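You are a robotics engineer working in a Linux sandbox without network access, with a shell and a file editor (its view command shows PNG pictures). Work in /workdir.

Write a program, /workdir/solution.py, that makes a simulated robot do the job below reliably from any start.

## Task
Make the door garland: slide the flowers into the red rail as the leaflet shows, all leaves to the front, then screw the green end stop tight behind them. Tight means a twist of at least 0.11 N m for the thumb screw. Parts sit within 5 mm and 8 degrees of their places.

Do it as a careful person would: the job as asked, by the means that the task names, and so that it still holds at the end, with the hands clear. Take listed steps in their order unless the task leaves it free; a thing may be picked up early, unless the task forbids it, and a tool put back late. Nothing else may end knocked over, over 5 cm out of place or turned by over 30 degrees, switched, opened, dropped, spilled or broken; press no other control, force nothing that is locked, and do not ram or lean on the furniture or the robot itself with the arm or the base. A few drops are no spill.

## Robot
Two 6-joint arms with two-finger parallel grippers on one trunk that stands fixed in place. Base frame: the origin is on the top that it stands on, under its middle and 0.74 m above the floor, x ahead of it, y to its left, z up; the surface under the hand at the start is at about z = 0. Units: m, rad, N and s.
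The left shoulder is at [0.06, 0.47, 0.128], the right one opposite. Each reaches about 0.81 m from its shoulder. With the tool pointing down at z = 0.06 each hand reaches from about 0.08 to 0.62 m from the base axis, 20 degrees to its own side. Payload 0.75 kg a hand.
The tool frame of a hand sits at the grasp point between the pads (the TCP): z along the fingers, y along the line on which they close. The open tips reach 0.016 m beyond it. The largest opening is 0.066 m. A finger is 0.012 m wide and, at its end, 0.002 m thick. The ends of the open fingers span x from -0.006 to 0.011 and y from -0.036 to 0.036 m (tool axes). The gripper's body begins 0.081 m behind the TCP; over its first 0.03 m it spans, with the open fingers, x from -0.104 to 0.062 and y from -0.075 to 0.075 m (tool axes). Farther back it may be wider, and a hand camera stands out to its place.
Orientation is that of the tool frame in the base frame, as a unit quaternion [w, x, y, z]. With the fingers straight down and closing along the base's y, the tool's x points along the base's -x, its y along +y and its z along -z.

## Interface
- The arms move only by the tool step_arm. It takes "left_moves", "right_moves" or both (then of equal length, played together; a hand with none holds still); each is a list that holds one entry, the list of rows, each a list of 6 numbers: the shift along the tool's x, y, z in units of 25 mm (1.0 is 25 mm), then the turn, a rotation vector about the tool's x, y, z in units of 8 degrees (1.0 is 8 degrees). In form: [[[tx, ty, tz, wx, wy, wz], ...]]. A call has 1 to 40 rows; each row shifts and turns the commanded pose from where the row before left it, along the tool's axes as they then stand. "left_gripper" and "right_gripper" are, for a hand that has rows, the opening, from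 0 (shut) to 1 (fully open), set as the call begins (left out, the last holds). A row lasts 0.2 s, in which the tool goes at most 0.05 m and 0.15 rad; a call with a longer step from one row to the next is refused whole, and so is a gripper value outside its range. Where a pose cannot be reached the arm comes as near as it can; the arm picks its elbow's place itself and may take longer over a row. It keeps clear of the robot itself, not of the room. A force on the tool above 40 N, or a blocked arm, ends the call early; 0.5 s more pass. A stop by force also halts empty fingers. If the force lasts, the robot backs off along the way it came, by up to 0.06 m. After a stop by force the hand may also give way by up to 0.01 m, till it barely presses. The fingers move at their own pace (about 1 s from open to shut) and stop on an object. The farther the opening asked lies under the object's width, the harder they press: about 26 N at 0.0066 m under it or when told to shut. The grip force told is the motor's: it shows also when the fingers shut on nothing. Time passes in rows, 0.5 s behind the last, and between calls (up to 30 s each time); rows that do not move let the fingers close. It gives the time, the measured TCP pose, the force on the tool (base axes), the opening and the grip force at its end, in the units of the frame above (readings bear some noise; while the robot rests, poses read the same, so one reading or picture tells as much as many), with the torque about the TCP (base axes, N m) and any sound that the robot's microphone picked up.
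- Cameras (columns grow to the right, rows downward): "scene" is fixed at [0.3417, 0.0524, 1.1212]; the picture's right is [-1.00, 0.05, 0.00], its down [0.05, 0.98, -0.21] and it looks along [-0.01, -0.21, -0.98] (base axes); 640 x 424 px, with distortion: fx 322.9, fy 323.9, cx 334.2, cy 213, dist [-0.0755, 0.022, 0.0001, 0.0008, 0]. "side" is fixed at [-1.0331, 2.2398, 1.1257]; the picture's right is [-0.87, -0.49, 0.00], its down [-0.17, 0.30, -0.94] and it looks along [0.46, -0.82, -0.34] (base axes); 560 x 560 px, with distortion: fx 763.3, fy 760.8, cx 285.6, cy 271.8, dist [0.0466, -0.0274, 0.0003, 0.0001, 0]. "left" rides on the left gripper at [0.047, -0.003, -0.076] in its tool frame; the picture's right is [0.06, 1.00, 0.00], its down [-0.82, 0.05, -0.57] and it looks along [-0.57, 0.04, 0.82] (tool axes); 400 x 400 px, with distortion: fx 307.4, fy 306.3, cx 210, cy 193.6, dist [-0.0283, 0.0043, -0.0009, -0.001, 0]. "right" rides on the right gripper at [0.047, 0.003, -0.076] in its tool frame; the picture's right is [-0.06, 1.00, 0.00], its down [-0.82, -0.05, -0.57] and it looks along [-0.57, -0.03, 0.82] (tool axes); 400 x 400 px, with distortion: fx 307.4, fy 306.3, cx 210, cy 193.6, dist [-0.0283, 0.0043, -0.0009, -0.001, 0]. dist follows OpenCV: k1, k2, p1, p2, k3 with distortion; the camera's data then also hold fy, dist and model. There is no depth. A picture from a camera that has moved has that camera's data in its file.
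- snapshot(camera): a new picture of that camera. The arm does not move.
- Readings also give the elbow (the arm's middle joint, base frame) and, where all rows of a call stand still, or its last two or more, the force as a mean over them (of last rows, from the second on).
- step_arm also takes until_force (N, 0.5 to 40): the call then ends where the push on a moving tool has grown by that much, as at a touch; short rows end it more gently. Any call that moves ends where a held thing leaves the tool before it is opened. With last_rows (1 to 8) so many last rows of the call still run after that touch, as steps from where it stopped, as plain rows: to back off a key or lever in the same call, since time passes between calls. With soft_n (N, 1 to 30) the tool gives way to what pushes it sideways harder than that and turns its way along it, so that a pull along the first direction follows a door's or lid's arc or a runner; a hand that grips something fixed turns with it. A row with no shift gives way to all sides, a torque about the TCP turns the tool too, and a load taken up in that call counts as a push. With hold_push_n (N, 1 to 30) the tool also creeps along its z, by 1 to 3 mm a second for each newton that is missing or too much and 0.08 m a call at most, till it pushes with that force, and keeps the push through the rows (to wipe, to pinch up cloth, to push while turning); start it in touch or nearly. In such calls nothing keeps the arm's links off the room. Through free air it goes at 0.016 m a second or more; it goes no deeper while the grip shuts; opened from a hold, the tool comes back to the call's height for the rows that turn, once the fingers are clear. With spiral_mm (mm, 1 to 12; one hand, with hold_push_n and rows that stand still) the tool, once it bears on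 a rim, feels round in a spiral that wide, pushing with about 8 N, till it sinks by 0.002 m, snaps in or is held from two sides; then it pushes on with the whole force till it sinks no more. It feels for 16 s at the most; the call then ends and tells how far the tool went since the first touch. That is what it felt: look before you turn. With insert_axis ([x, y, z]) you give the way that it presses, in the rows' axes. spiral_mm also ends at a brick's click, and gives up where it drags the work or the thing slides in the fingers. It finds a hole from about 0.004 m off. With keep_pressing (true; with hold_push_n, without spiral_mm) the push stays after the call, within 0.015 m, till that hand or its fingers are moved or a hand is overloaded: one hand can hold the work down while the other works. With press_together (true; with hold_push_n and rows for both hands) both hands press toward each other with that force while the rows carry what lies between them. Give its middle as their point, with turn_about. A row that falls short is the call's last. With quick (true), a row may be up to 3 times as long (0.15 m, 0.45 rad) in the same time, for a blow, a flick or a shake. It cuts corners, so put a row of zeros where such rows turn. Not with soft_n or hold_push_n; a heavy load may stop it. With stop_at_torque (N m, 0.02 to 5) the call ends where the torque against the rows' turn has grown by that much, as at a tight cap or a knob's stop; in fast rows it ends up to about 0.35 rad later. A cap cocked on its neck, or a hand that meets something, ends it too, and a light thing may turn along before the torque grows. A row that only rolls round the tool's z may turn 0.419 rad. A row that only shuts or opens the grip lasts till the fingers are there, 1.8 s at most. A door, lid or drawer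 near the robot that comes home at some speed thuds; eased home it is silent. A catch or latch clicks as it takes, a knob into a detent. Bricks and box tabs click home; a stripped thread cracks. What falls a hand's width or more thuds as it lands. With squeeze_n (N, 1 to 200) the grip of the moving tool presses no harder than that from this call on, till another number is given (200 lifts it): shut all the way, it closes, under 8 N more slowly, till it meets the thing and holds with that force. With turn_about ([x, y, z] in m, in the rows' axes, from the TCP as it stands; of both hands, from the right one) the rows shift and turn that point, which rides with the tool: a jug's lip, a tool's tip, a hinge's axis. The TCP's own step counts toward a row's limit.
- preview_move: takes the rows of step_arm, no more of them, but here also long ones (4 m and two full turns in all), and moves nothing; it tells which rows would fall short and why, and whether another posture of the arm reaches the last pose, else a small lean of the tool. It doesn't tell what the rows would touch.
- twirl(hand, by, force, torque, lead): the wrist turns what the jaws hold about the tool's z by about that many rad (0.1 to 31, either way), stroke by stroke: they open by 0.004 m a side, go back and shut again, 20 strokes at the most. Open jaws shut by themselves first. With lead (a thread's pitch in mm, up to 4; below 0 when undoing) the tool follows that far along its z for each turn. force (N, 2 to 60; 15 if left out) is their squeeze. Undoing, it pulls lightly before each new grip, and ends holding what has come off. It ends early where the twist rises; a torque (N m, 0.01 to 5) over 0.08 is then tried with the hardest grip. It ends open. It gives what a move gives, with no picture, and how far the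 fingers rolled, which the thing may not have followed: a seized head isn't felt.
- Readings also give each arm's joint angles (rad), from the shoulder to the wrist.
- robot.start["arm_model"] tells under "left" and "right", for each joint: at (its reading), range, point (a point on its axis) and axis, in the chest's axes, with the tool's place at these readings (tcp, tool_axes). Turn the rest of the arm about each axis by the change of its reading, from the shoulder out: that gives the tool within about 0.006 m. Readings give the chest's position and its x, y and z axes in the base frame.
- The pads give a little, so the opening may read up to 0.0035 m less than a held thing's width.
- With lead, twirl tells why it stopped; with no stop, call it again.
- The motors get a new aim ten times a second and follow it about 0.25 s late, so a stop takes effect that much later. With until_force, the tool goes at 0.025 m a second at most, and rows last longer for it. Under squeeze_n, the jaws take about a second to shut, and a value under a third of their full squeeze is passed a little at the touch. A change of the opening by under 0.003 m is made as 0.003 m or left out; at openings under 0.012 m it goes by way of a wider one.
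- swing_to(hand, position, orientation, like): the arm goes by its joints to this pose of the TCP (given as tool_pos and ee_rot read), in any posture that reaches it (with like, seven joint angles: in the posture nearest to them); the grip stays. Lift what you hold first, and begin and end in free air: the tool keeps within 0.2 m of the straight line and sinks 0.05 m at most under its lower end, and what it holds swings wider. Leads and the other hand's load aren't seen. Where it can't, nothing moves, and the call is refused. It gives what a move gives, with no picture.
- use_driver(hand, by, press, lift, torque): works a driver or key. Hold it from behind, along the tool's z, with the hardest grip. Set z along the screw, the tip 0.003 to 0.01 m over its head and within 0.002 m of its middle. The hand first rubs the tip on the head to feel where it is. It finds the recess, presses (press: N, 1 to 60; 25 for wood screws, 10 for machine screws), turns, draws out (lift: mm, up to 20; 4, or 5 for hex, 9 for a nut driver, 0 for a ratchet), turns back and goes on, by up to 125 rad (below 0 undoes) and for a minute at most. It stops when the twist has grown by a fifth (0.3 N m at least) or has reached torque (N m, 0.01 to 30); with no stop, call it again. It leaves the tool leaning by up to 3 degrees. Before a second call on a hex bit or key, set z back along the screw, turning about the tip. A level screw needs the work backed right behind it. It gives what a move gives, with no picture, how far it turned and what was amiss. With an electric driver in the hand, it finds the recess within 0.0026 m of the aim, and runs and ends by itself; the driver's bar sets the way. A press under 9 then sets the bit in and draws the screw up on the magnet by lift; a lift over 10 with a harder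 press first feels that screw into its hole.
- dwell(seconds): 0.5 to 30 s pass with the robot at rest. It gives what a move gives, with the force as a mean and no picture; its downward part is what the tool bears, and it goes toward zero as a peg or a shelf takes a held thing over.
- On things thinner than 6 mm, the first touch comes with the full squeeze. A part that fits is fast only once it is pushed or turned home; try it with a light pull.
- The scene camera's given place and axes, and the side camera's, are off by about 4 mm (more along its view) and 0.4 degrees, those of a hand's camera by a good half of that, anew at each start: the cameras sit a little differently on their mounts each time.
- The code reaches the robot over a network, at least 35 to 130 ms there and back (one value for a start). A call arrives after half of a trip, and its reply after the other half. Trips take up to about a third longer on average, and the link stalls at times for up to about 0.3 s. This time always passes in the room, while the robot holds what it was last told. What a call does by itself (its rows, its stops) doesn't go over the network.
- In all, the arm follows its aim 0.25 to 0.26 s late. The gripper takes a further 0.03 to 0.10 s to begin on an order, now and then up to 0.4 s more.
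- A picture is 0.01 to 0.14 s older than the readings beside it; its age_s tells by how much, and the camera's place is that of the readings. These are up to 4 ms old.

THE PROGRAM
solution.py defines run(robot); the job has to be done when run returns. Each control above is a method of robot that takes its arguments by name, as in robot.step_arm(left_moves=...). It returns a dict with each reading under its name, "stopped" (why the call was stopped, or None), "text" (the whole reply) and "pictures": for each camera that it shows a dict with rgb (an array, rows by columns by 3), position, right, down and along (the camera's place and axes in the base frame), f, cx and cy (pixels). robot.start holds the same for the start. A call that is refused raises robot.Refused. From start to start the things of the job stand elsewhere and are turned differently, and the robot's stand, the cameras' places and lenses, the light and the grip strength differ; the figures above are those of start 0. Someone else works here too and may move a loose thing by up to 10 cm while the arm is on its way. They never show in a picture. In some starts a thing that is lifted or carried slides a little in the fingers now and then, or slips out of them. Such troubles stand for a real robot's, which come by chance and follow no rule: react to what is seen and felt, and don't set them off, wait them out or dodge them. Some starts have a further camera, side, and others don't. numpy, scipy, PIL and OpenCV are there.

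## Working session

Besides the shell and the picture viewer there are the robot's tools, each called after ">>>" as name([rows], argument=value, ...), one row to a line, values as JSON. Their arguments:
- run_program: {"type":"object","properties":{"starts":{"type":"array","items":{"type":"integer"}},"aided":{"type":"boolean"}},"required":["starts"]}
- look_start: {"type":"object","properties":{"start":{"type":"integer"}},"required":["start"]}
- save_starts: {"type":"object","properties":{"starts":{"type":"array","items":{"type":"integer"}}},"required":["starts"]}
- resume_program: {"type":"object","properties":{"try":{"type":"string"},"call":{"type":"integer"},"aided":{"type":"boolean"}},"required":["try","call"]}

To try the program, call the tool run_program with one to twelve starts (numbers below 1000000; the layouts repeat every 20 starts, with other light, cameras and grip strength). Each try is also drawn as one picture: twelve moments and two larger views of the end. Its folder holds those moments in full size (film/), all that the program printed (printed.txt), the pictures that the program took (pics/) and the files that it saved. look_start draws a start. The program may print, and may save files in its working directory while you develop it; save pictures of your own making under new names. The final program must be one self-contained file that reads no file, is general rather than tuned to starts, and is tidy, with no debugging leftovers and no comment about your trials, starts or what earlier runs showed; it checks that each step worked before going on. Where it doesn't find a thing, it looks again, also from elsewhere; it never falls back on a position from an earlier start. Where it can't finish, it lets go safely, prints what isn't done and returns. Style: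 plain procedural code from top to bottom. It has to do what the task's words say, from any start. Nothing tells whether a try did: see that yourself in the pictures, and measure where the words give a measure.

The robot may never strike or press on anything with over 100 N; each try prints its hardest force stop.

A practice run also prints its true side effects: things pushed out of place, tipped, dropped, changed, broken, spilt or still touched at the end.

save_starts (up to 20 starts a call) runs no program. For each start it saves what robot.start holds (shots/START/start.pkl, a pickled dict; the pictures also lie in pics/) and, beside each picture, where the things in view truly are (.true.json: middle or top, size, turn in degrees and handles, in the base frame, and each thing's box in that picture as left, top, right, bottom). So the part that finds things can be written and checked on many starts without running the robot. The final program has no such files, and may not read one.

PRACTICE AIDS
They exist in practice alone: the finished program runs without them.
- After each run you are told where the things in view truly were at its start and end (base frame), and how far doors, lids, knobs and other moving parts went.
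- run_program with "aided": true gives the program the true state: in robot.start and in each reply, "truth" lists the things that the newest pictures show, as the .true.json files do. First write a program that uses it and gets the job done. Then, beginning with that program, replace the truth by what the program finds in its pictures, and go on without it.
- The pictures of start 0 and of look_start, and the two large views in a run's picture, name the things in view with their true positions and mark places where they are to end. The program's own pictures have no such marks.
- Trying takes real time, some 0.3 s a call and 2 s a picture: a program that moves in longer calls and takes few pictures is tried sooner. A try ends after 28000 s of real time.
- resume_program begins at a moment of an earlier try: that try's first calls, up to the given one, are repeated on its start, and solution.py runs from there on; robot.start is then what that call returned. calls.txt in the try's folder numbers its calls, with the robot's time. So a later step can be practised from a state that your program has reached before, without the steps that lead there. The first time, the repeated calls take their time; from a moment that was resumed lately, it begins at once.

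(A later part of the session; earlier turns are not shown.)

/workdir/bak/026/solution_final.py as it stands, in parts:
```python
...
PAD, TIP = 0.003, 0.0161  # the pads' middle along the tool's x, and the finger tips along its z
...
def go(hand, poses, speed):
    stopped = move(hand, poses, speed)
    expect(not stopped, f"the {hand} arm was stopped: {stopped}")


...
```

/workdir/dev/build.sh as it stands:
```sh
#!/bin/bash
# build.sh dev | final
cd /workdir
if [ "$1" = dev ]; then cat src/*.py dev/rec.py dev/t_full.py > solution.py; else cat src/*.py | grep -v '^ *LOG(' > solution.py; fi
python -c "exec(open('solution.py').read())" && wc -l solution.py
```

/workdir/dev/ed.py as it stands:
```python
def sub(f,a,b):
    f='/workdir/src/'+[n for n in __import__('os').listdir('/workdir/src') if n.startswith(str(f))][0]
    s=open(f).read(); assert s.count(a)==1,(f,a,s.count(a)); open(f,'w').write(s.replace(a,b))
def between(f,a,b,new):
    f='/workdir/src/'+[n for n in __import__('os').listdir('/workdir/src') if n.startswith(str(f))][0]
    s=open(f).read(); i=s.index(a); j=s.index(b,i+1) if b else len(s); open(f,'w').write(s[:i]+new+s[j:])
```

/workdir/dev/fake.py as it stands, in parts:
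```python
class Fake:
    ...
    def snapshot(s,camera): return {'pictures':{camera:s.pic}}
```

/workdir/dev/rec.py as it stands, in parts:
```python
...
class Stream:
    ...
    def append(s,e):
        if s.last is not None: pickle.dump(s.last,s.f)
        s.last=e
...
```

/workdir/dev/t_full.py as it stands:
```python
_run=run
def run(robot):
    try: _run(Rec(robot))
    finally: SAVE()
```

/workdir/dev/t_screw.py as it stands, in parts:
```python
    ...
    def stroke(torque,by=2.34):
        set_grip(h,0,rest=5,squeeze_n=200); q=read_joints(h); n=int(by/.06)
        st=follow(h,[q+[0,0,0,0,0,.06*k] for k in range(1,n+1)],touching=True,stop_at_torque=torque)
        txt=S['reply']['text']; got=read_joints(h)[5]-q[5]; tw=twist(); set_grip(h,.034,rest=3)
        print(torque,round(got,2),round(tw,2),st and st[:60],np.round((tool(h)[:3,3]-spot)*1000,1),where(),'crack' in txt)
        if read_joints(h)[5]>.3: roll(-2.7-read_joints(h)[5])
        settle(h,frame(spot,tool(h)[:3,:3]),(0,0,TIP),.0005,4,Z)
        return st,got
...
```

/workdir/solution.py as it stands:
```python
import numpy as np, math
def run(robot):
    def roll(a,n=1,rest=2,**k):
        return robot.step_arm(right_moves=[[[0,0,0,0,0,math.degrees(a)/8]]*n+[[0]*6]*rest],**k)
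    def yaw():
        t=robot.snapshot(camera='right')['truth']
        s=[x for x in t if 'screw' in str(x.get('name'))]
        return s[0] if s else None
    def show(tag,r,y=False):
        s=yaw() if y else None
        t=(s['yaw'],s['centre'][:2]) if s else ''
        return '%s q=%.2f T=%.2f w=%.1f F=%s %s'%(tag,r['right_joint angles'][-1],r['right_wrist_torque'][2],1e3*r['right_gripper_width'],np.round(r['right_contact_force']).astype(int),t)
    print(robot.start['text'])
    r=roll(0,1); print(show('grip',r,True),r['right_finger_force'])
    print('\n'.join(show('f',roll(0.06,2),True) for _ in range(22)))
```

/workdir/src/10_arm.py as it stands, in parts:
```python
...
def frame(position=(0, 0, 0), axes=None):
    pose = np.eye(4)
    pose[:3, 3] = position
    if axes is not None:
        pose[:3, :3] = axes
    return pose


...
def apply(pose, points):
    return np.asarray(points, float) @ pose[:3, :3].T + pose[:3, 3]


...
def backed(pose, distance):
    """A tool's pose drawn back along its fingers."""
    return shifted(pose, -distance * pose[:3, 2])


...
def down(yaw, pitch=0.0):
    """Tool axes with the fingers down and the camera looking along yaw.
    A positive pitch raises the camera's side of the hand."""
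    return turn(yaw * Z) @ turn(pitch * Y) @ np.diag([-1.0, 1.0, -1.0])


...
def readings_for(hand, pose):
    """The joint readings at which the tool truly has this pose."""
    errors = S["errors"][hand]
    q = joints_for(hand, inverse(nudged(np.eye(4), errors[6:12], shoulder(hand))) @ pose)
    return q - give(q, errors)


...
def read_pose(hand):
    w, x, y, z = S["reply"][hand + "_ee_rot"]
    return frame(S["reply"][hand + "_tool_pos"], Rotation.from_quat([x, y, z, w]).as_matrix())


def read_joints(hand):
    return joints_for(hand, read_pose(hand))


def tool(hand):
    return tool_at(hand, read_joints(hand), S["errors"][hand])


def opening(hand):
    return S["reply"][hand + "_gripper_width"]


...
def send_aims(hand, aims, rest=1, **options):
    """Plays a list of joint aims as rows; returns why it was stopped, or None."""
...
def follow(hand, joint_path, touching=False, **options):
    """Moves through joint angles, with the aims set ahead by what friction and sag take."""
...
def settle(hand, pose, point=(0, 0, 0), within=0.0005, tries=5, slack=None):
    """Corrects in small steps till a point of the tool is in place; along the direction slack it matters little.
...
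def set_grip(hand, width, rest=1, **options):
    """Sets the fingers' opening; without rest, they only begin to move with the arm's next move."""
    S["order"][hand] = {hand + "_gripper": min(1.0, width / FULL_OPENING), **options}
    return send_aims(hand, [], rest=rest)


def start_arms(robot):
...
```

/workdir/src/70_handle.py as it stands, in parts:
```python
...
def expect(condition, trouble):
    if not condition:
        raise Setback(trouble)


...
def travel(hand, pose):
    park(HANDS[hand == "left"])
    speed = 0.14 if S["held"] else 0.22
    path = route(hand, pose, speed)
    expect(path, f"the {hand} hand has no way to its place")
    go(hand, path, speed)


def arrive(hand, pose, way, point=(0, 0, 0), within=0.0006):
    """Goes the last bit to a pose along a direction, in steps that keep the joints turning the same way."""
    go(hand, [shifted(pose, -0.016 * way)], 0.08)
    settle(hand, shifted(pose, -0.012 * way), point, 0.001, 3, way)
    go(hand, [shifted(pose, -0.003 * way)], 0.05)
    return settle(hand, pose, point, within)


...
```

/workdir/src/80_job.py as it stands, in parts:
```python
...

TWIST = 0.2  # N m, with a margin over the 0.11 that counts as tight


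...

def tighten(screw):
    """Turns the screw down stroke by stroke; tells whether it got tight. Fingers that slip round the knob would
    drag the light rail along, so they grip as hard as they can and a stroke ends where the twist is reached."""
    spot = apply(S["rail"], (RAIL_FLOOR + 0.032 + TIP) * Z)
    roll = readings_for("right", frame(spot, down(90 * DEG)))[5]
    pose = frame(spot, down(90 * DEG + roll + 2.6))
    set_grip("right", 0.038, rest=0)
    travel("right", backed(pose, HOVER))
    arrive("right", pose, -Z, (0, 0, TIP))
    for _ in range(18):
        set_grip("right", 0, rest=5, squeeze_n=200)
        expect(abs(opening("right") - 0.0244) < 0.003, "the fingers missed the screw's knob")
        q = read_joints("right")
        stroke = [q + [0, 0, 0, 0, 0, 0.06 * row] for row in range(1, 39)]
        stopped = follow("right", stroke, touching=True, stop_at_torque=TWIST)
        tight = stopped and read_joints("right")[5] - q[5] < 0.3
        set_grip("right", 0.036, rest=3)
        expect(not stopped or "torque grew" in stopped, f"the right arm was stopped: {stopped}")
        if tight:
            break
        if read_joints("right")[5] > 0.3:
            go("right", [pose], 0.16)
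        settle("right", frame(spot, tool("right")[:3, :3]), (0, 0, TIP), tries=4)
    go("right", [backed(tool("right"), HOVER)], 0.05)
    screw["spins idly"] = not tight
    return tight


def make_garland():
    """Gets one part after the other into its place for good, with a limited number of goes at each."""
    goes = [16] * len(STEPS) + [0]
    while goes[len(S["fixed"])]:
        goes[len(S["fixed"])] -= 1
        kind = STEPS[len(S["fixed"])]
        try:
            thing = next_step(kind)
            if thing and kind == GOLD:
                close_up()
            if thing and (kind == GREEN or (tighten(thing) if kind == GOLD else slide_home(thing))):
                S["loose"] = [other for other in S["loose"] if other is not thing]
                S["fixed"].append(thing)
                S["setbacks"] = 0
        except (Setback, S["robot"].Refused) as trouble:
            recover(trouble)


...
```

```bash
cd /workdir; for d in runs/028_start* runs/022_start* runs/020_start*; do echo -n "$(basename $d): "; tail -75 $d/calls.txt | awk '{d=$2-p; if (NR>1 && d>2.05) printf "%.1f ", d; p=$2}'; echo; done
```

```text
028_start100: 10.4 8.6 2.1 8.4 9.3 8.7 8.4 8.5 8.6 2.1 8.4 8.4 8.7 8.4 4.9 3.3 7.3 5.2 3.9 
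028_start102: 8.5 8.7 8.4 10.4 8.8 8.9 8.9 2.2 8.7 8.9 2.3 10.1 2.3 8.8 2.1 11.2 2.2 3.9 4.1 3.9 
028_start103: 8.4 8.4 8.7 8.4 8.4 8.7 8.8 10.4 8.6 8.4 8.3 8.6 8.4 6.2 6.8 5.4 3.8 
028_start104: 10.1 2.2 8.7 9.2 10.1 8.7 2.1 8.4 9.8 2.2 8.7 8.4 2.2 9.7 8.6 8.4 4.4 3.8 3.9 
028_start105: 11.2 11.7 8.8 10.7 8.5 8.6 8.5 10.5 8.7 2.1 8.5 4.9 4.1 3.8 
028_start199: 8.3 2.3 2.2 2.5 5.3 2.2 2.7 5.5 13.8 3.7 2.5 7.6 2.4 2.7 5.0 3.5 2.2 2.7 8.1 2.5 2.1 2.5 5.3 2.1 3.0 5.6 3.0 4.8 3.8 
028_start219: 8.7 9.2 8.6 8.4 8.4 8.6 8.8 8.4 8.6 8.4 8.4 8.6 8.3 2.2 2.9 3.8 
028_start94: 9.1 2.3 8.8 8.4 9.6 8.7 9.6 2.2 8.4 8.6 8.4 2.2 9.7 8.7 12.0 6.7 6.8 5.3 3.8 
028_start95: 8.6 10.4 14.0 8.6 8.8 8.8 8.6 8.4 12.8 8.8 13.6 10.4 8.6 10.0 2.1 2.8 3.8 
028_start96: 2.2 8.7 10.8 9.2 8.5 8.4 8.3 2.2 8.6 8.4 2.2 8.7 2.2 8.6 10.7 12.8 8.6 8.3 4.3 3.1 3.8 
028_start97: 11.9 11.9 8.7 11.1 11.9 8.6 10.0 5.6 6.3 5.6 8.3 2.8 2.2 3.8 
028_start98: 8.5 8.8 2.3 8.7 9.2 8.8 2.3 8.7 8.5 10.4 8.8 11.7 2.3 8.5 2.3 8.7 11.2 10.1 2.4 8.6 9.3 2.2 4.7 3.7 3.9 
022_start121: 8.6 12.8 10.1 8.6 8.4 8.5 8.7 8.5 8.8 8.6 8.8 4.6 2.8 
022_start139: 3.0 8.4 2.7 2.4 2.8 5.5 2.3 4.2 2.5 7.8 2.5 2.9 5.1 3.7 3.0 8.5 2.8 2.4 2.8 5.6 2.3 3.6 4.8 2.1 7.7 2.5 2.9 5.1 5.1 2.7 3.0 8.4 2.8 2.4 2.8 5.6 2.4 2.9 3.4 
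022_start159: 9.2 8.6 8.4 8.5 8.6 8.4 11.6 8.6 2.2 8.9 8.4 8.6 9.2 4.6 6.4 7.2 
022_start179: 8.5 8.4 8.6 12.9 9.6 8.6 8.5 9.5 8.6 11.2 8.4 8.7 10.1 2.5 2.8 
022_start73: 2.1 8.5 8.7 10.5 10.0 8.7 9.3 11.2 8.6 8.9 9.3 8.7 11.3 7.2 6.7 7.7 
022_start74: 9.6 11.2 8.6 8.4 2.2 8.4 2.2 8.8 8.4 8.4 8.6 9.6 2.2 8.4 2.2 8.6 8.4 5.1 2.8 2.8 
022_start75: 8.4 8.7 10.0 2.2 8.4 8.6 10.8 8.4 8.6 9.6 12.0 8.6 8.4 8.4 8.6 12.0 2.9 2.8 
022_start76: 10.4 2.2 12.4 8.6 9.2 9.5 8.6 9.6 8.4 8.6 8.4 14.3 8.5 9.9 2.3 2.8 
022_start77: 11.1 9.6 8.6 8.4 8.4 8.6 12.3 10.8 8.6 9.6 8.4 8.6 12.0 2.8 2.6 
022_start78: 2.2 8.4 2.2 8.6 8.4 9.2 2.1 8.6 8.4 8.8 8.5 8.4 9.2 8.6 8.4 2.2 3.7 2.8 
022_start80: 8.4 8.6 9.7 9.3 8.8 8.4 8.4 8.6 9.2 8.4 8.6 2.1 10.4 9.2 8.7 8.4 4.3 2.8 
022_start82: 9.6 8.7 9.6 2.2 10.4 2.2 8.7 8.4 2.2 9.2 8.6 11.6 9.6 2.2 8.6 10.4 2.2 4.1 2.8 
020_start250019: 8.4 8.4 8.6 8.4 8.4 8.5 8.3 8.8 8.6 8.4 8.4 8.6 9.2 3.7 2.6 2.7 
020_start31418: 8.4 2.2 8.4 8.6 10.0 8.4 2.6 8.5 10.4 2.2 10.4 2.1 8.6 8.4 12.0 8.7 10.0 4.0 2.8 
020_start65: 10.8 10.0 8.6 8.4 8.3 8.5 8.4 10.4 8.7 8.4 10.8 8.7 9.2 2.2 4.8 2.8 
020_start66: 8.4 8.7 11.2 9.6 8.6 8.4 8.4 8.6 9.7 11.6 8.7 8.5 7.1 7.0 7.2 
020_start67: 8.7 8.8 8.6 10.4 10.8 8.5 10.4 10.7 8.6 9.2 2.2 8.4 8.6 10.4 2.8 2.8 
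020_start68: 9.2 8.5 10.3 11.6 8.6 8.3 8.4 8.6 9.5 8.5 8.6 10.0 4.1 2.7 
020_start69: 10.0 8.3 8.6 10.8 9.2 8.7 12.0 8.8 8.5 8.3 13.1 8.6 11.2 2.3 2.8 
020_start70: 9.5 8.3 8.6 8.8 10.8 8.6 10.3 9.6 8.6 8.6 11.2 8.8 9.9 3.1 2.8 
020_start71: 8.4 8.7 8.5 8.4 8.7 8.8 8.4 8.7 8.4 8.5 8.7 2.1 10.0 2.2 4.4 6.4 8.4 4.5 
020_start72: 8.7 10.8 2.2 8.4 2.3 8.6 11.6 2.2 11.7 8.7 9.6 2.3 12.8 8.7 10.8 10.1 8.6 12.4 2.2 3.1 2.9 
020_start77702: 9.2 8.5 8.7 8.4 11.3 8.7 8.5 11.2 8.7 8.5 9.7 2.3 8.6 8.4 5.9 6.6 7.5 
020_start900003: 8.6 8.5 8.4 8.7 8.4 8.4 8.7 8.4 10.0 8.7 10.4 5.9 6.6 7.5 
```

```bash
cd /workdir && python - <<'E'
exec(open('dev/ed.py').read())
sub('80','''TWIST = 0.2  # N m, with a margin over the 0.11 that counts as tight
''','''SNUG, TWIST = 0.13, 0.2  # N m: where the screw bears, and the last twist, with a margin over the 0.11 asked for
''')
s=open('src/80_job.py').read()
a=s.index('def tighten(screw):'); b=s.index('def make_garland():')
new='''def stroke(rows, limit):
    """Grips the knob as hard as can be, turns it and lets go; returns whether the twist reached the limit,
    and how far the hand turned."""
    set_grip("right", 0, rest=5, squeeze_n=200)
    expect(abs(opening("right") - 0.0244) < 0.003, "the fingers missed the screw's knob")
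    q = read_joints("right")
    path = [q + [0, 0, 0, 0, 0, 0.06 * row] for row in range(1, rows + 1)]
    stopped = follow("right", path, touching=True, stop_at_torque=limit)
    twist = -read_pose("right")[:3, 2] @ S["reply"]["right_wrist_torque"]
    LOG('stroke', rows=rows, stopped=bool(stopped), twist=twist, turned=read_joints("right")[5] - q[5], grip=S["reply"]["right_finger_force"], w=opening("right"))
    set_grip("right", 0.036, rest=3)
    expect(not stopped or "torque grew" in stopped, f"the right arm was stopped: {stopped}")
    return bool(stopped or twist > limit), read_joints("right")[5] - q[5]


def turn_down(pose):
    """Turns the screw down in long strokes till it bears, then in short ones till it has twice met the full twist;
    tells whether it did. Fingers that slip far round the knob would lose it and drag the light board along."""
    bears, turned, met = False, 0.0, 0
    for _ in range(120):
        full = bears
        bears, angle = stroke(7, TWIST) if full else stroke(38, SNUG)
        turned, met = turned + angle, 0 if angle > 1 else met + (full and bears)
        if met == 2 or turned > 42:
            break
        if read_joints("right")[5] > 0.3:
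            go("right", [pose], 0.16)
        settle("right", frame(pose[:3, 3], tool("right")[:3, :3]), (0, 0, TIP), tries=4)
    return met == 2


def tighten(screw):
    """Sets the hand over the knob, with the wrist wound back, and turns the screw; tells whether it got tight."""
    spot = apply(S["rail"], (RAIL_FLOOR + 0.032 + TIP) * Z)
    roll = readings_for("right", frame(spot, down(90 * DEG)))[5]
    pose = frame(spot, down(90 * DEG + roll + 2.6))
    set_grip("right", 0.038, rest=0)
    travel("right", backed(pose, HOVER))
    arrive("right", pose, -Z, (0, 0, TIP))
    tight = turn_down(pose)
    go("right", [backed(tool("right"), HOVER)], 0.05)
    screw["spins idly"] = not tight
    return tight


'''
open('src/80_job.py','w').write(s[:a]+new+s[b:])
E
cat > dev/t_turn.py <<'E'


def LOG(tag, **k):
    if tag == 'stroke':
        print('%d%s:%.2f/T%.2f' % (k['rows'], 'S' if k['stopped'] else '', k['turned'], k['twist']), end=' ')
        S['grip'] = k['grip']


def run(robot):
    start_arms(robot)
    print('tight', turn_down(tool("right")), 'grip', S['grip'])
    # measure
    set_grip("right", 0, rest=5, squeeze_n=200)
    out = []
    for _ in range(4):
        follow("right", [read_joints("right") + [0, 0, 0, 0, 0, 0.03]], touching=True)
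        out.append(round(float(-read_pose("right")[:3, 2] @ S["reply"]["right_wrist_torque"]), 2))
    print('after', out)
    set_grip("right", 0.036, rest=3)
E
cat src/*.py dev/t_turn.py > solution.py; for s in 97 219 95; do echo -n "$s: "; tail -130 runs/028_start$s/calls.txt | head -45| awk '{printf "%s:%.1f%s ", $1,$2-p,($4=="snapshot"?"P":""); p=$2}'; echo; done; tail -40 runs/028_start97/calls.txt | awk '{printf "%s:%.1f%s ", $1,$2-p,($4=="snapshot"?"P":""); p=$2}'
```

```text
97: 517:802.6 518:1.0 519:0.9 520:3.4 521:1.2 522:1.8 523:1.7 524:1.6 525:0.0P 526:7.1 527:1.2 528:1.2 529:0.9 530:1.0 531:1.8 532:10.8 533:1.3 534:1.0 535:1.0 536:1.0 537:0.9 538:1.8 539:12.8 540:1.4 541:8.6 542:1.5 543:1.0 544:1.0 545:0.9 546:1.0 547:1.8 548:11.9 549:1.4 550:1.0 551:0.9 552:1.0 553:1.0 554:1.9 555:11.3 556:1.4 557:8.6 558:1.5 559:1.0 560:1.0 561:1.0 
219: 586:917.9P 587:0.3P 588:9.2 589:1.7 590:0.1P 591:1.3 592:1.0 593:0.9 594:1.0 595:0.9 596:1.0 597:0.9 598:3.0 599:1.4 600:2.9 601:0.1P 602:1.4 603:0.0P 604:0.3P 605:1.4 606:1.0 607:1.0 608:0.9 609:1.0 610:0.9 611:1.0 612:1.0 613:0.0P 614:1.0 615:1.2 616:0.0P 617:1.8 618:1.3 619:1.2 620:0.0P 621:0.3P 622:8.8 623:0.7 624:0.1P 625:5.8 626:1.2 627:0.9 628:1.0 629:1.0 630:0.9 
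95: 533:871.6P 534:0.4P 535:0.2P 536:9.0 537:0.1P 538:1.4 539:1.0 540:1.2 541:1.0 542:3.0 543:1.4 544:2.6 545:0.1P 546:1.4 547:1.0 548:0.1P 549:0.3P 550:1.3 551:1.0 552:1.2 553:0.1P 554:1.2 555:1.2 556:1.0 557:1.0 558:1.0 559:1.0 560:0.1P 561:2.0 562:1.4 563:1.2 564:0.1P 565:0.4P 566:8.5 567:0.1P 568:5.9 569:1.2 570:1.0 571:1.0 572:1.0 573:1.1 574:1.0 575:1.0 576:1.0 577:1.0 
607:1067.9 608:1.3 609:1.0 610:1.8 611:5.6 612:1.4 613:6.3 614:1.0 615:1.0 616:1.0 617:0.9 618:1.8 619:5.6 620:1.4 621:0.9 622:1.0 623:1.0 624:1.0 625:1.9 626:8.3 627:1.4 628:0.9 629:1.0 630:0.9 631:1.0 632:1.8 633:2.8 634:1.4 635:1.0 636:1.0 637:1.0 638:0.9 639:1.9 640:1.4 641:1.4 642:1.7 643:2.2 644:0.1P 645:1.6 646:3.8 
```

>>> resume_program(try="028_start199", call=715)

```text
start 199: the program ran to its end; ended at 1397 s after 105 calls; force stops 0; side effects: none; picture: runs/032_start199/film.png
truly, at the start (base frame, m): marigold slider middle [0.52, -0.327, 0.017], turned 6.0 degrees; jasmine slider middle [0.524, 0.229, 0.016], turned -37.0 degrees; marigold slider middle [0.395, 0.03, 0.029], turned 171.0 degrees; jasmine slider middle [0.409, -0.178, 0.028], turned 139.0 degrees; rose slider middle [0.379, 0.278, 0.029], turned -83.0 degrees; jasmine slider middle [0.376, -0.257, 0.028], turned 92.0 degrees; marigold slider middle [0.174, -0.125, 0.01], turned -16.0 degrees; jasmine slider middle [0.502, 0.291, 0.016], turned 131.0 degrees; marigold slider middle [0.425, -0.061, 0.029], turned -93.0 degrees; end stop middle [0.263, -0.298, 0.02], turned -82.0 degrees; thumb screw middle [0.333, -0.308, 0.04], turned 90.0 degrees; garland rail middle [0.324, 0.012, 0.019], turned -90.0 degrees; door garland board middle [0.353, -0.028, 0.017], turned -90.0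 degrees; door garland leaflet middle [0.609, -0.022, 0.133], turned -90.0 degrees
truly, at the end (base frame, m): marigold slider middle [0.286, 0.182, 0.035], turned -90.0 degrees; jasmine slider middle [0.318, -0.006, 0.034], turned 90.0 degrees; marigold slider middle [0.285, 0.106, 0.035], turned -90.0 degrees; jasmine slider middle [0.318, 0.069, 0.034], turned 90.0 degrees; rose slider middle [0.286, 0.031, 0.035], turned -90.0 degrees; jasmine slider middle [0.318, 0.144, 0.034], turned -90.0 degrees; marigold slider middle [0.286, -0.044, 0.035], turned -90.0 degrees; jasmine slider middle [0.318, -0.082, 0.034], turned 91.0 degrees; marigold slider middle [0.286, -0.12, 0.035], turned -89.0 degrees; end stop middle [0.319, -0.162, 0.025], turned 90.0 degrees; thumb screw middle [0.318, -0.162, 0.039], turned 76.0 degrees; door garland board middle [0.353, -0.028, 0.017], turned -90.0 degrees; garland rail middle [0.324, 0.012, 0.019], turned -90.0 degrees; silk kerchief middle [0.363, 0.459, 0.026], its own corners [[0.255, 0.44, 0.064], [0.275, 0.555, 0.0], [0.503, 0.421, 0.001], [0.413, 0.335, 0.036]], 27% lying open; door garland leaflet middle [0.609, -0.022, 0.133], turned -90.0 degrees; red tape gun middle [0.362, 0.663, 0.029], turned 2.0 degrees
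38:2.28/T0.07 38:2.28/T0.06 38:2.28/T0.02 38:2.28/T0.05 38:2.28/T0.04 38:2.28/T0.09 38:2.28/T0.08 38:2.28/T0.05 38:2.28/T0.02 38:2.28/T0.09 38:2.27/T0.16 7:0.41/T0.16 38S:0.08/T-0.16 7S:0.09/T-0.12 7S:0.04/T-0.20 tight True grip 21.1
after [0.23, 0.2, 0.17, 0.22]
```

>>> resume_program(try="028_start97", call=530)

```text
start 97: the program ran to its end; ended at 1130 s after 117 calls; force stops 0; side effects: none; picture: runs/033_start97/film.png
truly, at the start (base frame, m): marigold slider middle [0.177, -0.138, 0.029], turned -11.0 degrees; jasmine slider middle [0.416, 0.211, 0.028], turned -109.0 degrees; marigold slider middle [0.385, 0.047, 0.029], turned 99.0 degrees; jasmine slider middle [0.278, -0.389, 0.016], turned 105.0 degrees; rose slider middle [0.342, 0.184, 0.029], turned 9.0 degrees; jasmine slider middle [0.325, -0.253, 0.028], turned 77.0 degrees; marigold slider middle [0.463, -0.324, 0.018], turned -78.0 degrees; jasmine slider middle [0.405, -0.179, 0.028], turned -149.0 degrees; marigold slider middle [0.383, -0.099, 0.029], turned 111.0 degrees; end stop middle [0.202, -0.31, 0.02], turned 148.0 degrees; thumb screw middle [0.283, -0.308, 0.04], turned 90.0 degrees; garland rail middle [0.274, 0.012, 0.019], turned -90.0 degrees; door garland board middle [0.303, -0.028, 0.017], turned -90.0 degrees; door garland leaflet middle [0.562, -0.025, 0.133], turned -86.0 degrees; silk kerchief middle [0.313, 0.459, 0.026], its own corners [[0.205, 0.44, 0.064], [0.225, 0.555, 0.0], [0.453, 0.421, 0.001], [0.363, 0.335, 0.036]], 27% lying open
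truly, at the end (base frame, m): marigold slider middle [0.236, 0.182, 0.035], turned -90.0 degrees; jasmine slider middle [0.269, -0.081, 0.034], turned -90.0 degrees; marigold slider middle [0.236, -0.044, 0.035], turned -90.0 degrees; jasmine slider middle [0.268, 0.144, 0.034], turned 90.0 degrees; rose slider middle [0.236, 0.031, 0.035], turned -90.0 degrees; jasmine slider middle [0.269, 0.069, 0.034], turned 90.0 degrees; marigold slider middle [0.236, 0.107, 0.035], turned -90.0 degrees; jasmine slider middle [0.268, -0.006, 0.034], turned 90.0 degrees; marigold slider middle [0.236, -0.12, 0.035], turned -88.0 degrees; end stop middle [0.269, -0.162, 0.025], turned 91.0 degrees; thumb screw middle [0.269, -0.162, 0.039], turned 55.0 degrees; door garland board middle [0.303, -0.028, 0.017], turned -90.0 degrees; garland rail middle [0.275, 0.012, 0.019], turned -90.0 degrees; silk kerchief middle [0.313, 0.459, 0.026], its own corners [[0.205, 0.44, 0.064], [0.225, 0.555, 0.0], [0.453, 0.421, 0.001], [0.363, 0.335, 0.036]], 27% lying open; door garland leaflet middle [0.562, -0.025, 0.133], turned -86.0 degrees; red tape gun middle [0.312, 0.663, 0.029], turned 2.0 degrees
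38:2.28/T0.11 38:2.28/T0.09 38:2.29/T0.05 38:2.28/T0.08 38:2.29/T0.14 7:0.42/T0.09 38:2.29/T0.02 38:2.27/T0.09 38:2.28/T0.08 38:2.28/T0.10 38:2.28/T0.11 38S:1.95/T-0.20 7:0.40/T0.18 38S:0.04/T-0.25 7:0.40/T0.23 7S:0.12/T-0.11 tight True grip 20.3
after [0.17, 0.18, 0.2, 0.21]
```

>>> resume_program(try="028_start219", call=630)

```text
start 219: the program ran to its end; ended at 1243 s after 95 calls; force stops 0; side effects: none; picture: runs/034_start219/film.png
truly, at the start (base frame, m): marigold slider middle [0.52, -0.327, 0.017], turned 6.0 degrees; jasmine slider middle [0.524, 0.229, 0.016], turned -37.0 degrees; marigold slider middle [0.395, 0.03, 0.029], turned 171.0 degrees; jasmine slider middle [0.409, -0.178, 0.028], turned 139.0 degrees; rose slider middle [0.379, 0.278, 0.029], turned -83.0 degrees; jasmine slider middle [0.376, -0.257, 0.028], turned 92.0 degrees; marigold slider middle [0.174, -0.125, 0.01], turned -16.0 degrees; jasmine slider middle [0.502, 0.291, 0.016], turned 131.0 degrees; marigold slider middle [0.425, -0.061, 0.029], turned -93.0 degrees; end stop middle [0.263, -0.298, 0.02], turned -82.0 degrees; thumb screw middle [0.333, -0.308, 0.04], turned 90.0 degrees; garland rail middle [0.324, 0.012, 0.019], turned -90.0 degrees; door garland board middle [0.353, -0.028, 0.017], turned -90.0 degrees; door garland leaflet middle [0.609, -0.022, 0.133], turned -90.0 degrees; silk kerchief middle [0.363, 0.459, 0.026], its own corners [[0.255, 0.44, 0.064], [0.275, 0.555, 0.0], [0.503, 0.421, 0.001], [0.413, 0.335, 0.036]], 27% lying open
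truly, at the end (base frame, m): marigold slider middle [0.285, -0.12, 0.035], turned -89.0 degrees; jasmine slider middle [0.318, -0.005, 0.034], turned -90.0 degrees; marigold slider middle [0.286, 0.107, 0.035], turned -90.0 degrees; jasmine slider middle [0.318, 0.07, 0.034], turned 90.0 degrees; rose slider middle [0.285, 0.032, 0.035], turned -90.0 degrees; jasmine slider middle [0.319, 0.145, 0.034], turned -90.0 degrees; marigold slider middle [0.285, -0.043, 0.035], turned -90.0 degrees; jasmine slider middle [0.318, -0.081, 0.034], turned -90.0 degrees; marigold slider middle [0.286, 0.183, 0.035], turned -90.0 degrees; end stop middle [0.318, -0.162, 0.025], turned -89.0 degrees; thumb screw middle [0.318, -0.162, 0.039], turned 99.0 degrees; door garland board middle [0.353, -0.027, 0.017], turned -90.0 degrees; garland rail middle [0.325, 0.013, 0.019], turned -90.0 degrees; silk kerchief middle [0.363, 0.459, 0.026], its own corners [[0.255, 0.44, 0.064], [0.275, 0.555, 0.0], [0.503, 0.421, 0.001], [0.413, 0.335, 0.036]], 27% lying open; door garland leaflet middle [0.609, -0.022, 0.133], turned -90.0 degrees; red tape gun middle [0.362, 0.663, 0.029], turned 2.0 degrees
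38:2.29/T0.08 38:2.28/T0.03 38:2.28/T0.02 38:2.28/T0.08 38:2.28/T0.08 38:2.27/T0.06 38:2.28/T0.00 38:2.28/T0.02 38:2.28/T0.05 38:2.27/T0.06 38:2.27/T0.24 7S:0.30/T-0.19 7S:0.13/T-0.16 tight True grip 32.9
after [0.15, 0.12, 0.1, 0.11]
```

```bash
cd /workdir && cat > dev/t_turn.py <<'E'


def LOG(tag, **k):
    if tag == 'stroke':
        print('%d%s:%.2f/T%.2f' % (k['rows'], 'S' if k['stopped'] else '', k['turned'], k['twist']), end=' ')
        S['grip'] = k['grip']


def run(robot):
    start_arms(robot)
    print('tight', turn_down(tool("right")), 'grip', S['grip'])

    def yaw():
        s = [x for x in robot.snapshot(camera='right')['truth'] if 'screw' in str(x.get('name'))]
        return s[0]['yaw'] if s else None

    def roll(a, y=True):
        follow("right", [read_joints("right") + [0, 0, 0, 0, 0, a]], touching=True)
        T = []
        for _ in range(3):
            T.append(float(-read_pose("right")[:3, 2] @ S["reply"]["right_wrist_torque"]))
            send_aims("right", [])
        return '%.2f@%s' % (np.mean(T), yaw() if y else '')
    print('end yaw', yaw())
    print('open b', *[roll(-0.1, False) for _ in range(4)])
    print('open f', *[roll(0.05, False) for _ in range(4)])
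    set_grip("right", 0, rest=5, squeeze_n=200)
    print('f', *[roll(0.06) for _ in range(6)])
    print('b', *[roll(-0.14) for _ in range(12)])
    print('f', *[roll(0.1) for _ in range(14)])
    set_grip("right", 0.036, rest=3)
E
cat src/*.py dev/t_turn.py > solution.py
```

```text
(no output)
```

>>> resume_program(try="028_start97", call=530, aided=true)

```text
start 97: the program ran to its end; ended at 1248 s after 299 calls; force stops 0; side effects: none; picture: runs/035_start97/film.png
truly, at the start (base frame, m): marigold slider middle [0.177, -0.138, 0.029], turned -11.0 degrees; jasmine slider middle [0.416, 0.211, 0.028], turned -109.0 degrees; marigold slider middle [0.385, 0.047, 0.029], turned 99.0 degrees; jasmine slider middle [0.278, -0.389, 0.016], turned 105.0 degrees; rose slider middle [0.342, 0.184, 0.029], turned 9.0 degrees; jasmine slider middle [0.325, -0.253, 0.028], turned 77.0 degrees; marigold slider middle [0.463, -0.324, 0.018], turned -78.0 degrees; jasmine slider middle [0.405, -0.179, 0.028], turned -149.0 degrees; marigold slider middle [0.383, -0.099, 0.029], turned 111.0 degrees; end stop middle [0.202, -0.31, 0.02], turned 148.0 degrees; thumb screw middle [0.283, -0.308, 0.04], turned 90.0 degrees; garland rail middle [0.274, 0.012, 0.019], turned -90.0 degrees; door garland board middle [0.303, -0.028, 0.017], turned -90.0 degrees; door garland leaflet middle [0.562, -0.025, 0.133], turned -86.0 degrees; silk kerchief middle [0.313, 0.459, 0.026], its own corners [[0.205, 0.44, 0.064], [0.225, 0.555, 0.0], [0.453, 0.421, 0.001], [0.363, 0.335, 0.036]], 27% lying open
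truly, at the end (base frame, m): marigold slider middle [0.236, 0.183, 0.035], turned -90.0 degrees; jasmine slider middle [0.268, -0.08, 0.034], turned -90.0 degrees; marigold slider middle [0.236, -0.043, 0.035], turned -90.0 degrees; jasmine slider middle [0.269, 0.145, 0.034], turned 90.0 degrees; rose slider middle [0.236, 0.032, 0.035], turned -90.0 degrees; jasmine slider middle [0.269, 0.07, 0.034], turned 90.0 degrees; marigold slider middle [0.237, 0.108, 0.035], turned -90.0 degrees; jasmine slider middle [0.268, -0.005, 0.034], turned 90.0 degrees; marigold slider middle [0.236, -0.119, 0.035], turned -89.0 degrees; end stop middle [0.268, -0.161, 0.025], turned 91.0 degrees; thumb screw middle [0.269, -0.161, 0.039], turned 70.0 degrees; door garland board middle [0.304, -0.027, 0.017], turned -90.0 degrees; garland rail middle [0.275, 0.013, 0.019], turned -90.0 degrees; silk kerchief middle [0.313, 0.459, 0.026], its own corners [[0.205, 0.44, 0.064], [0.225, 0.555, 0.0], [0.453, 0.421, 0.001], [0.363, 0.335, 0.036]], 27% lying open; door garland leaflet middle [0.562, -0.025, 0.133], turned -86.0 degrees; red tape gun middle [0.312, 0.663, 0.029], turned 2.0 degrees
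38:2.28/T0.01 38:2.28/T0.09 38:2.29/T0.03 38:2.29/T0.09 38:2.28/T0.04 38:2.28/T0.11 38:2.28/T0.13 38:2.28/T-0.03 38:2.26/T0.07 38:2.28/T0.07 38:2.27/T0.10 38S:0.64/T-0.09 7S:0.36/T-0.12 7S:0.11/T-0.22 tight True grip 19.9
end yaw 77.0
open b -0.10@ -0.00@ 0.02@ 0.01@
open f -0.00@ -0.03@ -0.00@ 0.10@
f 0.22@76.0 0.09@76.0 0.17@76.0 0.06@76.0 0.17@76.0 0.12@75.0
b -0.20@82.0 -0.10@91.0 -0.14@99.0 -0.07@107.0 -0.04@116.0 -0.12@124.0 0.03@124.0 0.01@124.0 0.04@125.0 0.02@125.0 -0.01@125.0 -0.00@126.0
f 0.07@121.0 0.00@115.0 0.10@110.0 0.02@104.0 0.13@99.0 0.11@94.0 0.17@90.0 0.21@85.0 0.15@81.0 0.17@77.0 0.19@73.0 0.21@71.0 0.19@70.0 0.11@70.0
```

>>> resume_program(try="028_start219", call=630, aided=true)

```text
start 219: the program ran to its end; ended at 1386 s after 291 calls; force stops 0; side effects: none; picture: runs/036_start219/film.png
truly, at the start (base frame, m): marigold slider middle [0.52, -0.327, 0.017], turned 6.0 degrees; jasmine slider middle [0.524, 0.229, 0.016], turned -37.0 degrees; marigold slider middle [0.395, 0.03, 0.029], turned 171.0 degrees; jasmine slider middle [0.409, -0.178, 0.028], turned 139.0 degrees; rose slider middle [0.379, 0.278, 0.029], turned -83.0 degrees; jasmine slider middle [0.376, -0.257, 0.028], turned 92.0 degrees; marigold slider middle [0.174, -0.125, 0.01], turned -16.0 degrees; jasmine slider middle [0.502, 0.291, 0.016], turned 131.0 degrees; marigold slider middle [0.425, -0.061, 0.029], turned -93.0 degrees; end stop middle [0.263, -0.298, 0.02], turned -82.0 degrees; thumb screw middle [0.333, -0.308, 0.04], turned 90.0 degrees; garland rail middle [0.324, 0.012, 0.019], turned -90.0 degrees; door garland board middle [0.353, -0.028, 0.017], turned -90.0 degrees; door garland leaflet middle [0.609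, -0.022, 0.133], turned -90.0 degrees; silk kerchief middle [0.363, 0.459, 0.026], its own corners [[0.255, 0.44, 0.064], [0.275, 0.555, 0.0], [0.503, 0.421, 0.001], [0.413, 0.335, 0.036]], 27% lying open
truly, at the end (base frame, m): marigold slider middle [0.287, -0.119, 0.035], turned -89.0 degrees; jasmine slider middle [0.319, -0.005, 0.034], turned -90.0 degrees; marigold slider middle [0.287, 0.108, 0.035], turned -90.0 degrees; jasmine slider middle [0.319, 0.07, 0.034], turned 90.0 degrees; rose slider middle [0.286, 0.032, 0.035], turned -90.0 degrees; jasmine slider middle [0.319, 0.145, 0.034], turned -90.0 degrees; marigold slider middle [0.286, -0.043, 0.035], turned -90.0 degrees; jasmine slider middle [0.32, -0.08, 0.034], turned -90.0 degrees; marigold slider middle [0.286, 0.183, 0.035], turned -90.0 degrees; end stop middle [0.319, -0.162, 0.025], turned -89.0 degrees; thumb screw middle [0.319, -0.161, 0.039], turned 133.0 degrees; door garland board middle [0.354, -0.026, 0.017], turned -90.0 degrees; garland rail middle [0.326, 0.013, 0.019], turned -90.0 degrees; silk kerchief middle [0.363, 0.459, 0.026], its own corners [[0.255, 0.44, 0.064], [0.275, 0.555, 0.0], [0.503, 0.421, 0.001], [0.413, 0.335, 0.036]], 27% lying open; door garland leaflet middle [0.609, -0.022, 0.133], turned -90.0 degrees; red tape gun middle [0.362, 0.663, 0.029], turned 2.0 degrees
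38:2.29/T0.07 38:2.28/T0.01 38:2.28/T0.02 38:2.28/T0.15 7:0.42/T0.13 38:2.28/T0.04 38:2.28/T0.01 38:2.27/T0.01 38:2.28/T0.09 38:2.29/T0.05 38:2.28/T-0.01 38S:2.27/T-0.01 7S:0.13/T-0.14 7S:0.10/T-0.16 tight True grip 33.3
end yaw 102.0
open b -0.06@ -0.04@ -0.03@ -0.06@
open f 0.04@ 0.03@ 0.03@ 0.02@
f 0.19@100.0 0.20@99.0 0.22@98.0 0.20@98.0 0.17@97.0 0.17@97.0
b -0.22@105.0 -0.14@114.0 -0.12@122.0 -0.07@131.0 -0.05@140.0 -0.07@149.0 -0.05@157.0 -0.07@166.0 -0.08@174.0 -0.06@-177.0 -0.05@-169.0 -0.08@-160.0
f 0.03@-165.0 0.05@-170.0 0.02@-175.0 0.05@-179.0 0.04@176.0 0.07@171.0 0.04@167.0 0.07@162.0 0.03@157.0 0.06@152.0 0.03@147.0 0.06@143.0 0.06@138.0 0.08@133.0
```

```bash
cd /workdir && python - <<'E'
s=open('src/80_job.py').read()
a=s.index('def turn_down(pose):'); b=s.index('def tighten(screw):')
new='''def turn_down(pose):
    """Turns the screw down in long strokes till it bears, then in short ones till three have met the full twist;
    tells whether they did. Fingers that slip far round the knob would lose it and drag the light board along."""
    bears, turned, met = False, 0.0, 0
    for _ in range(120):
        if bears:
            bears, angle = stroke(7, TWIST)
            met += bears
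        else:
            bears, angle = stroke(38, SNUG)
            met = met if angle < 1 else 0
        turned += angle
        if met == 3 or turned > 42:
            break
        if read_joints("right")[5] > 0.3:
            go("right", [pose], 0.16)
        settle("right", frame(pose[:3, 3], tool("right")[:3, :3]), (0, 0, TIP), tries=4)
    return met == 3


'''
open('src/80_job.py','w').write(s[:a]+new+s[b:])
E
dev/build.sh final; awk 'length>120' solution.py; grep -n "LOG\|truth" solution.py; mkdir -p bak/037; cp src/* bak/037/; cp solution.py bak/037/solution_final.py
```

```text
2055 solution.py
```

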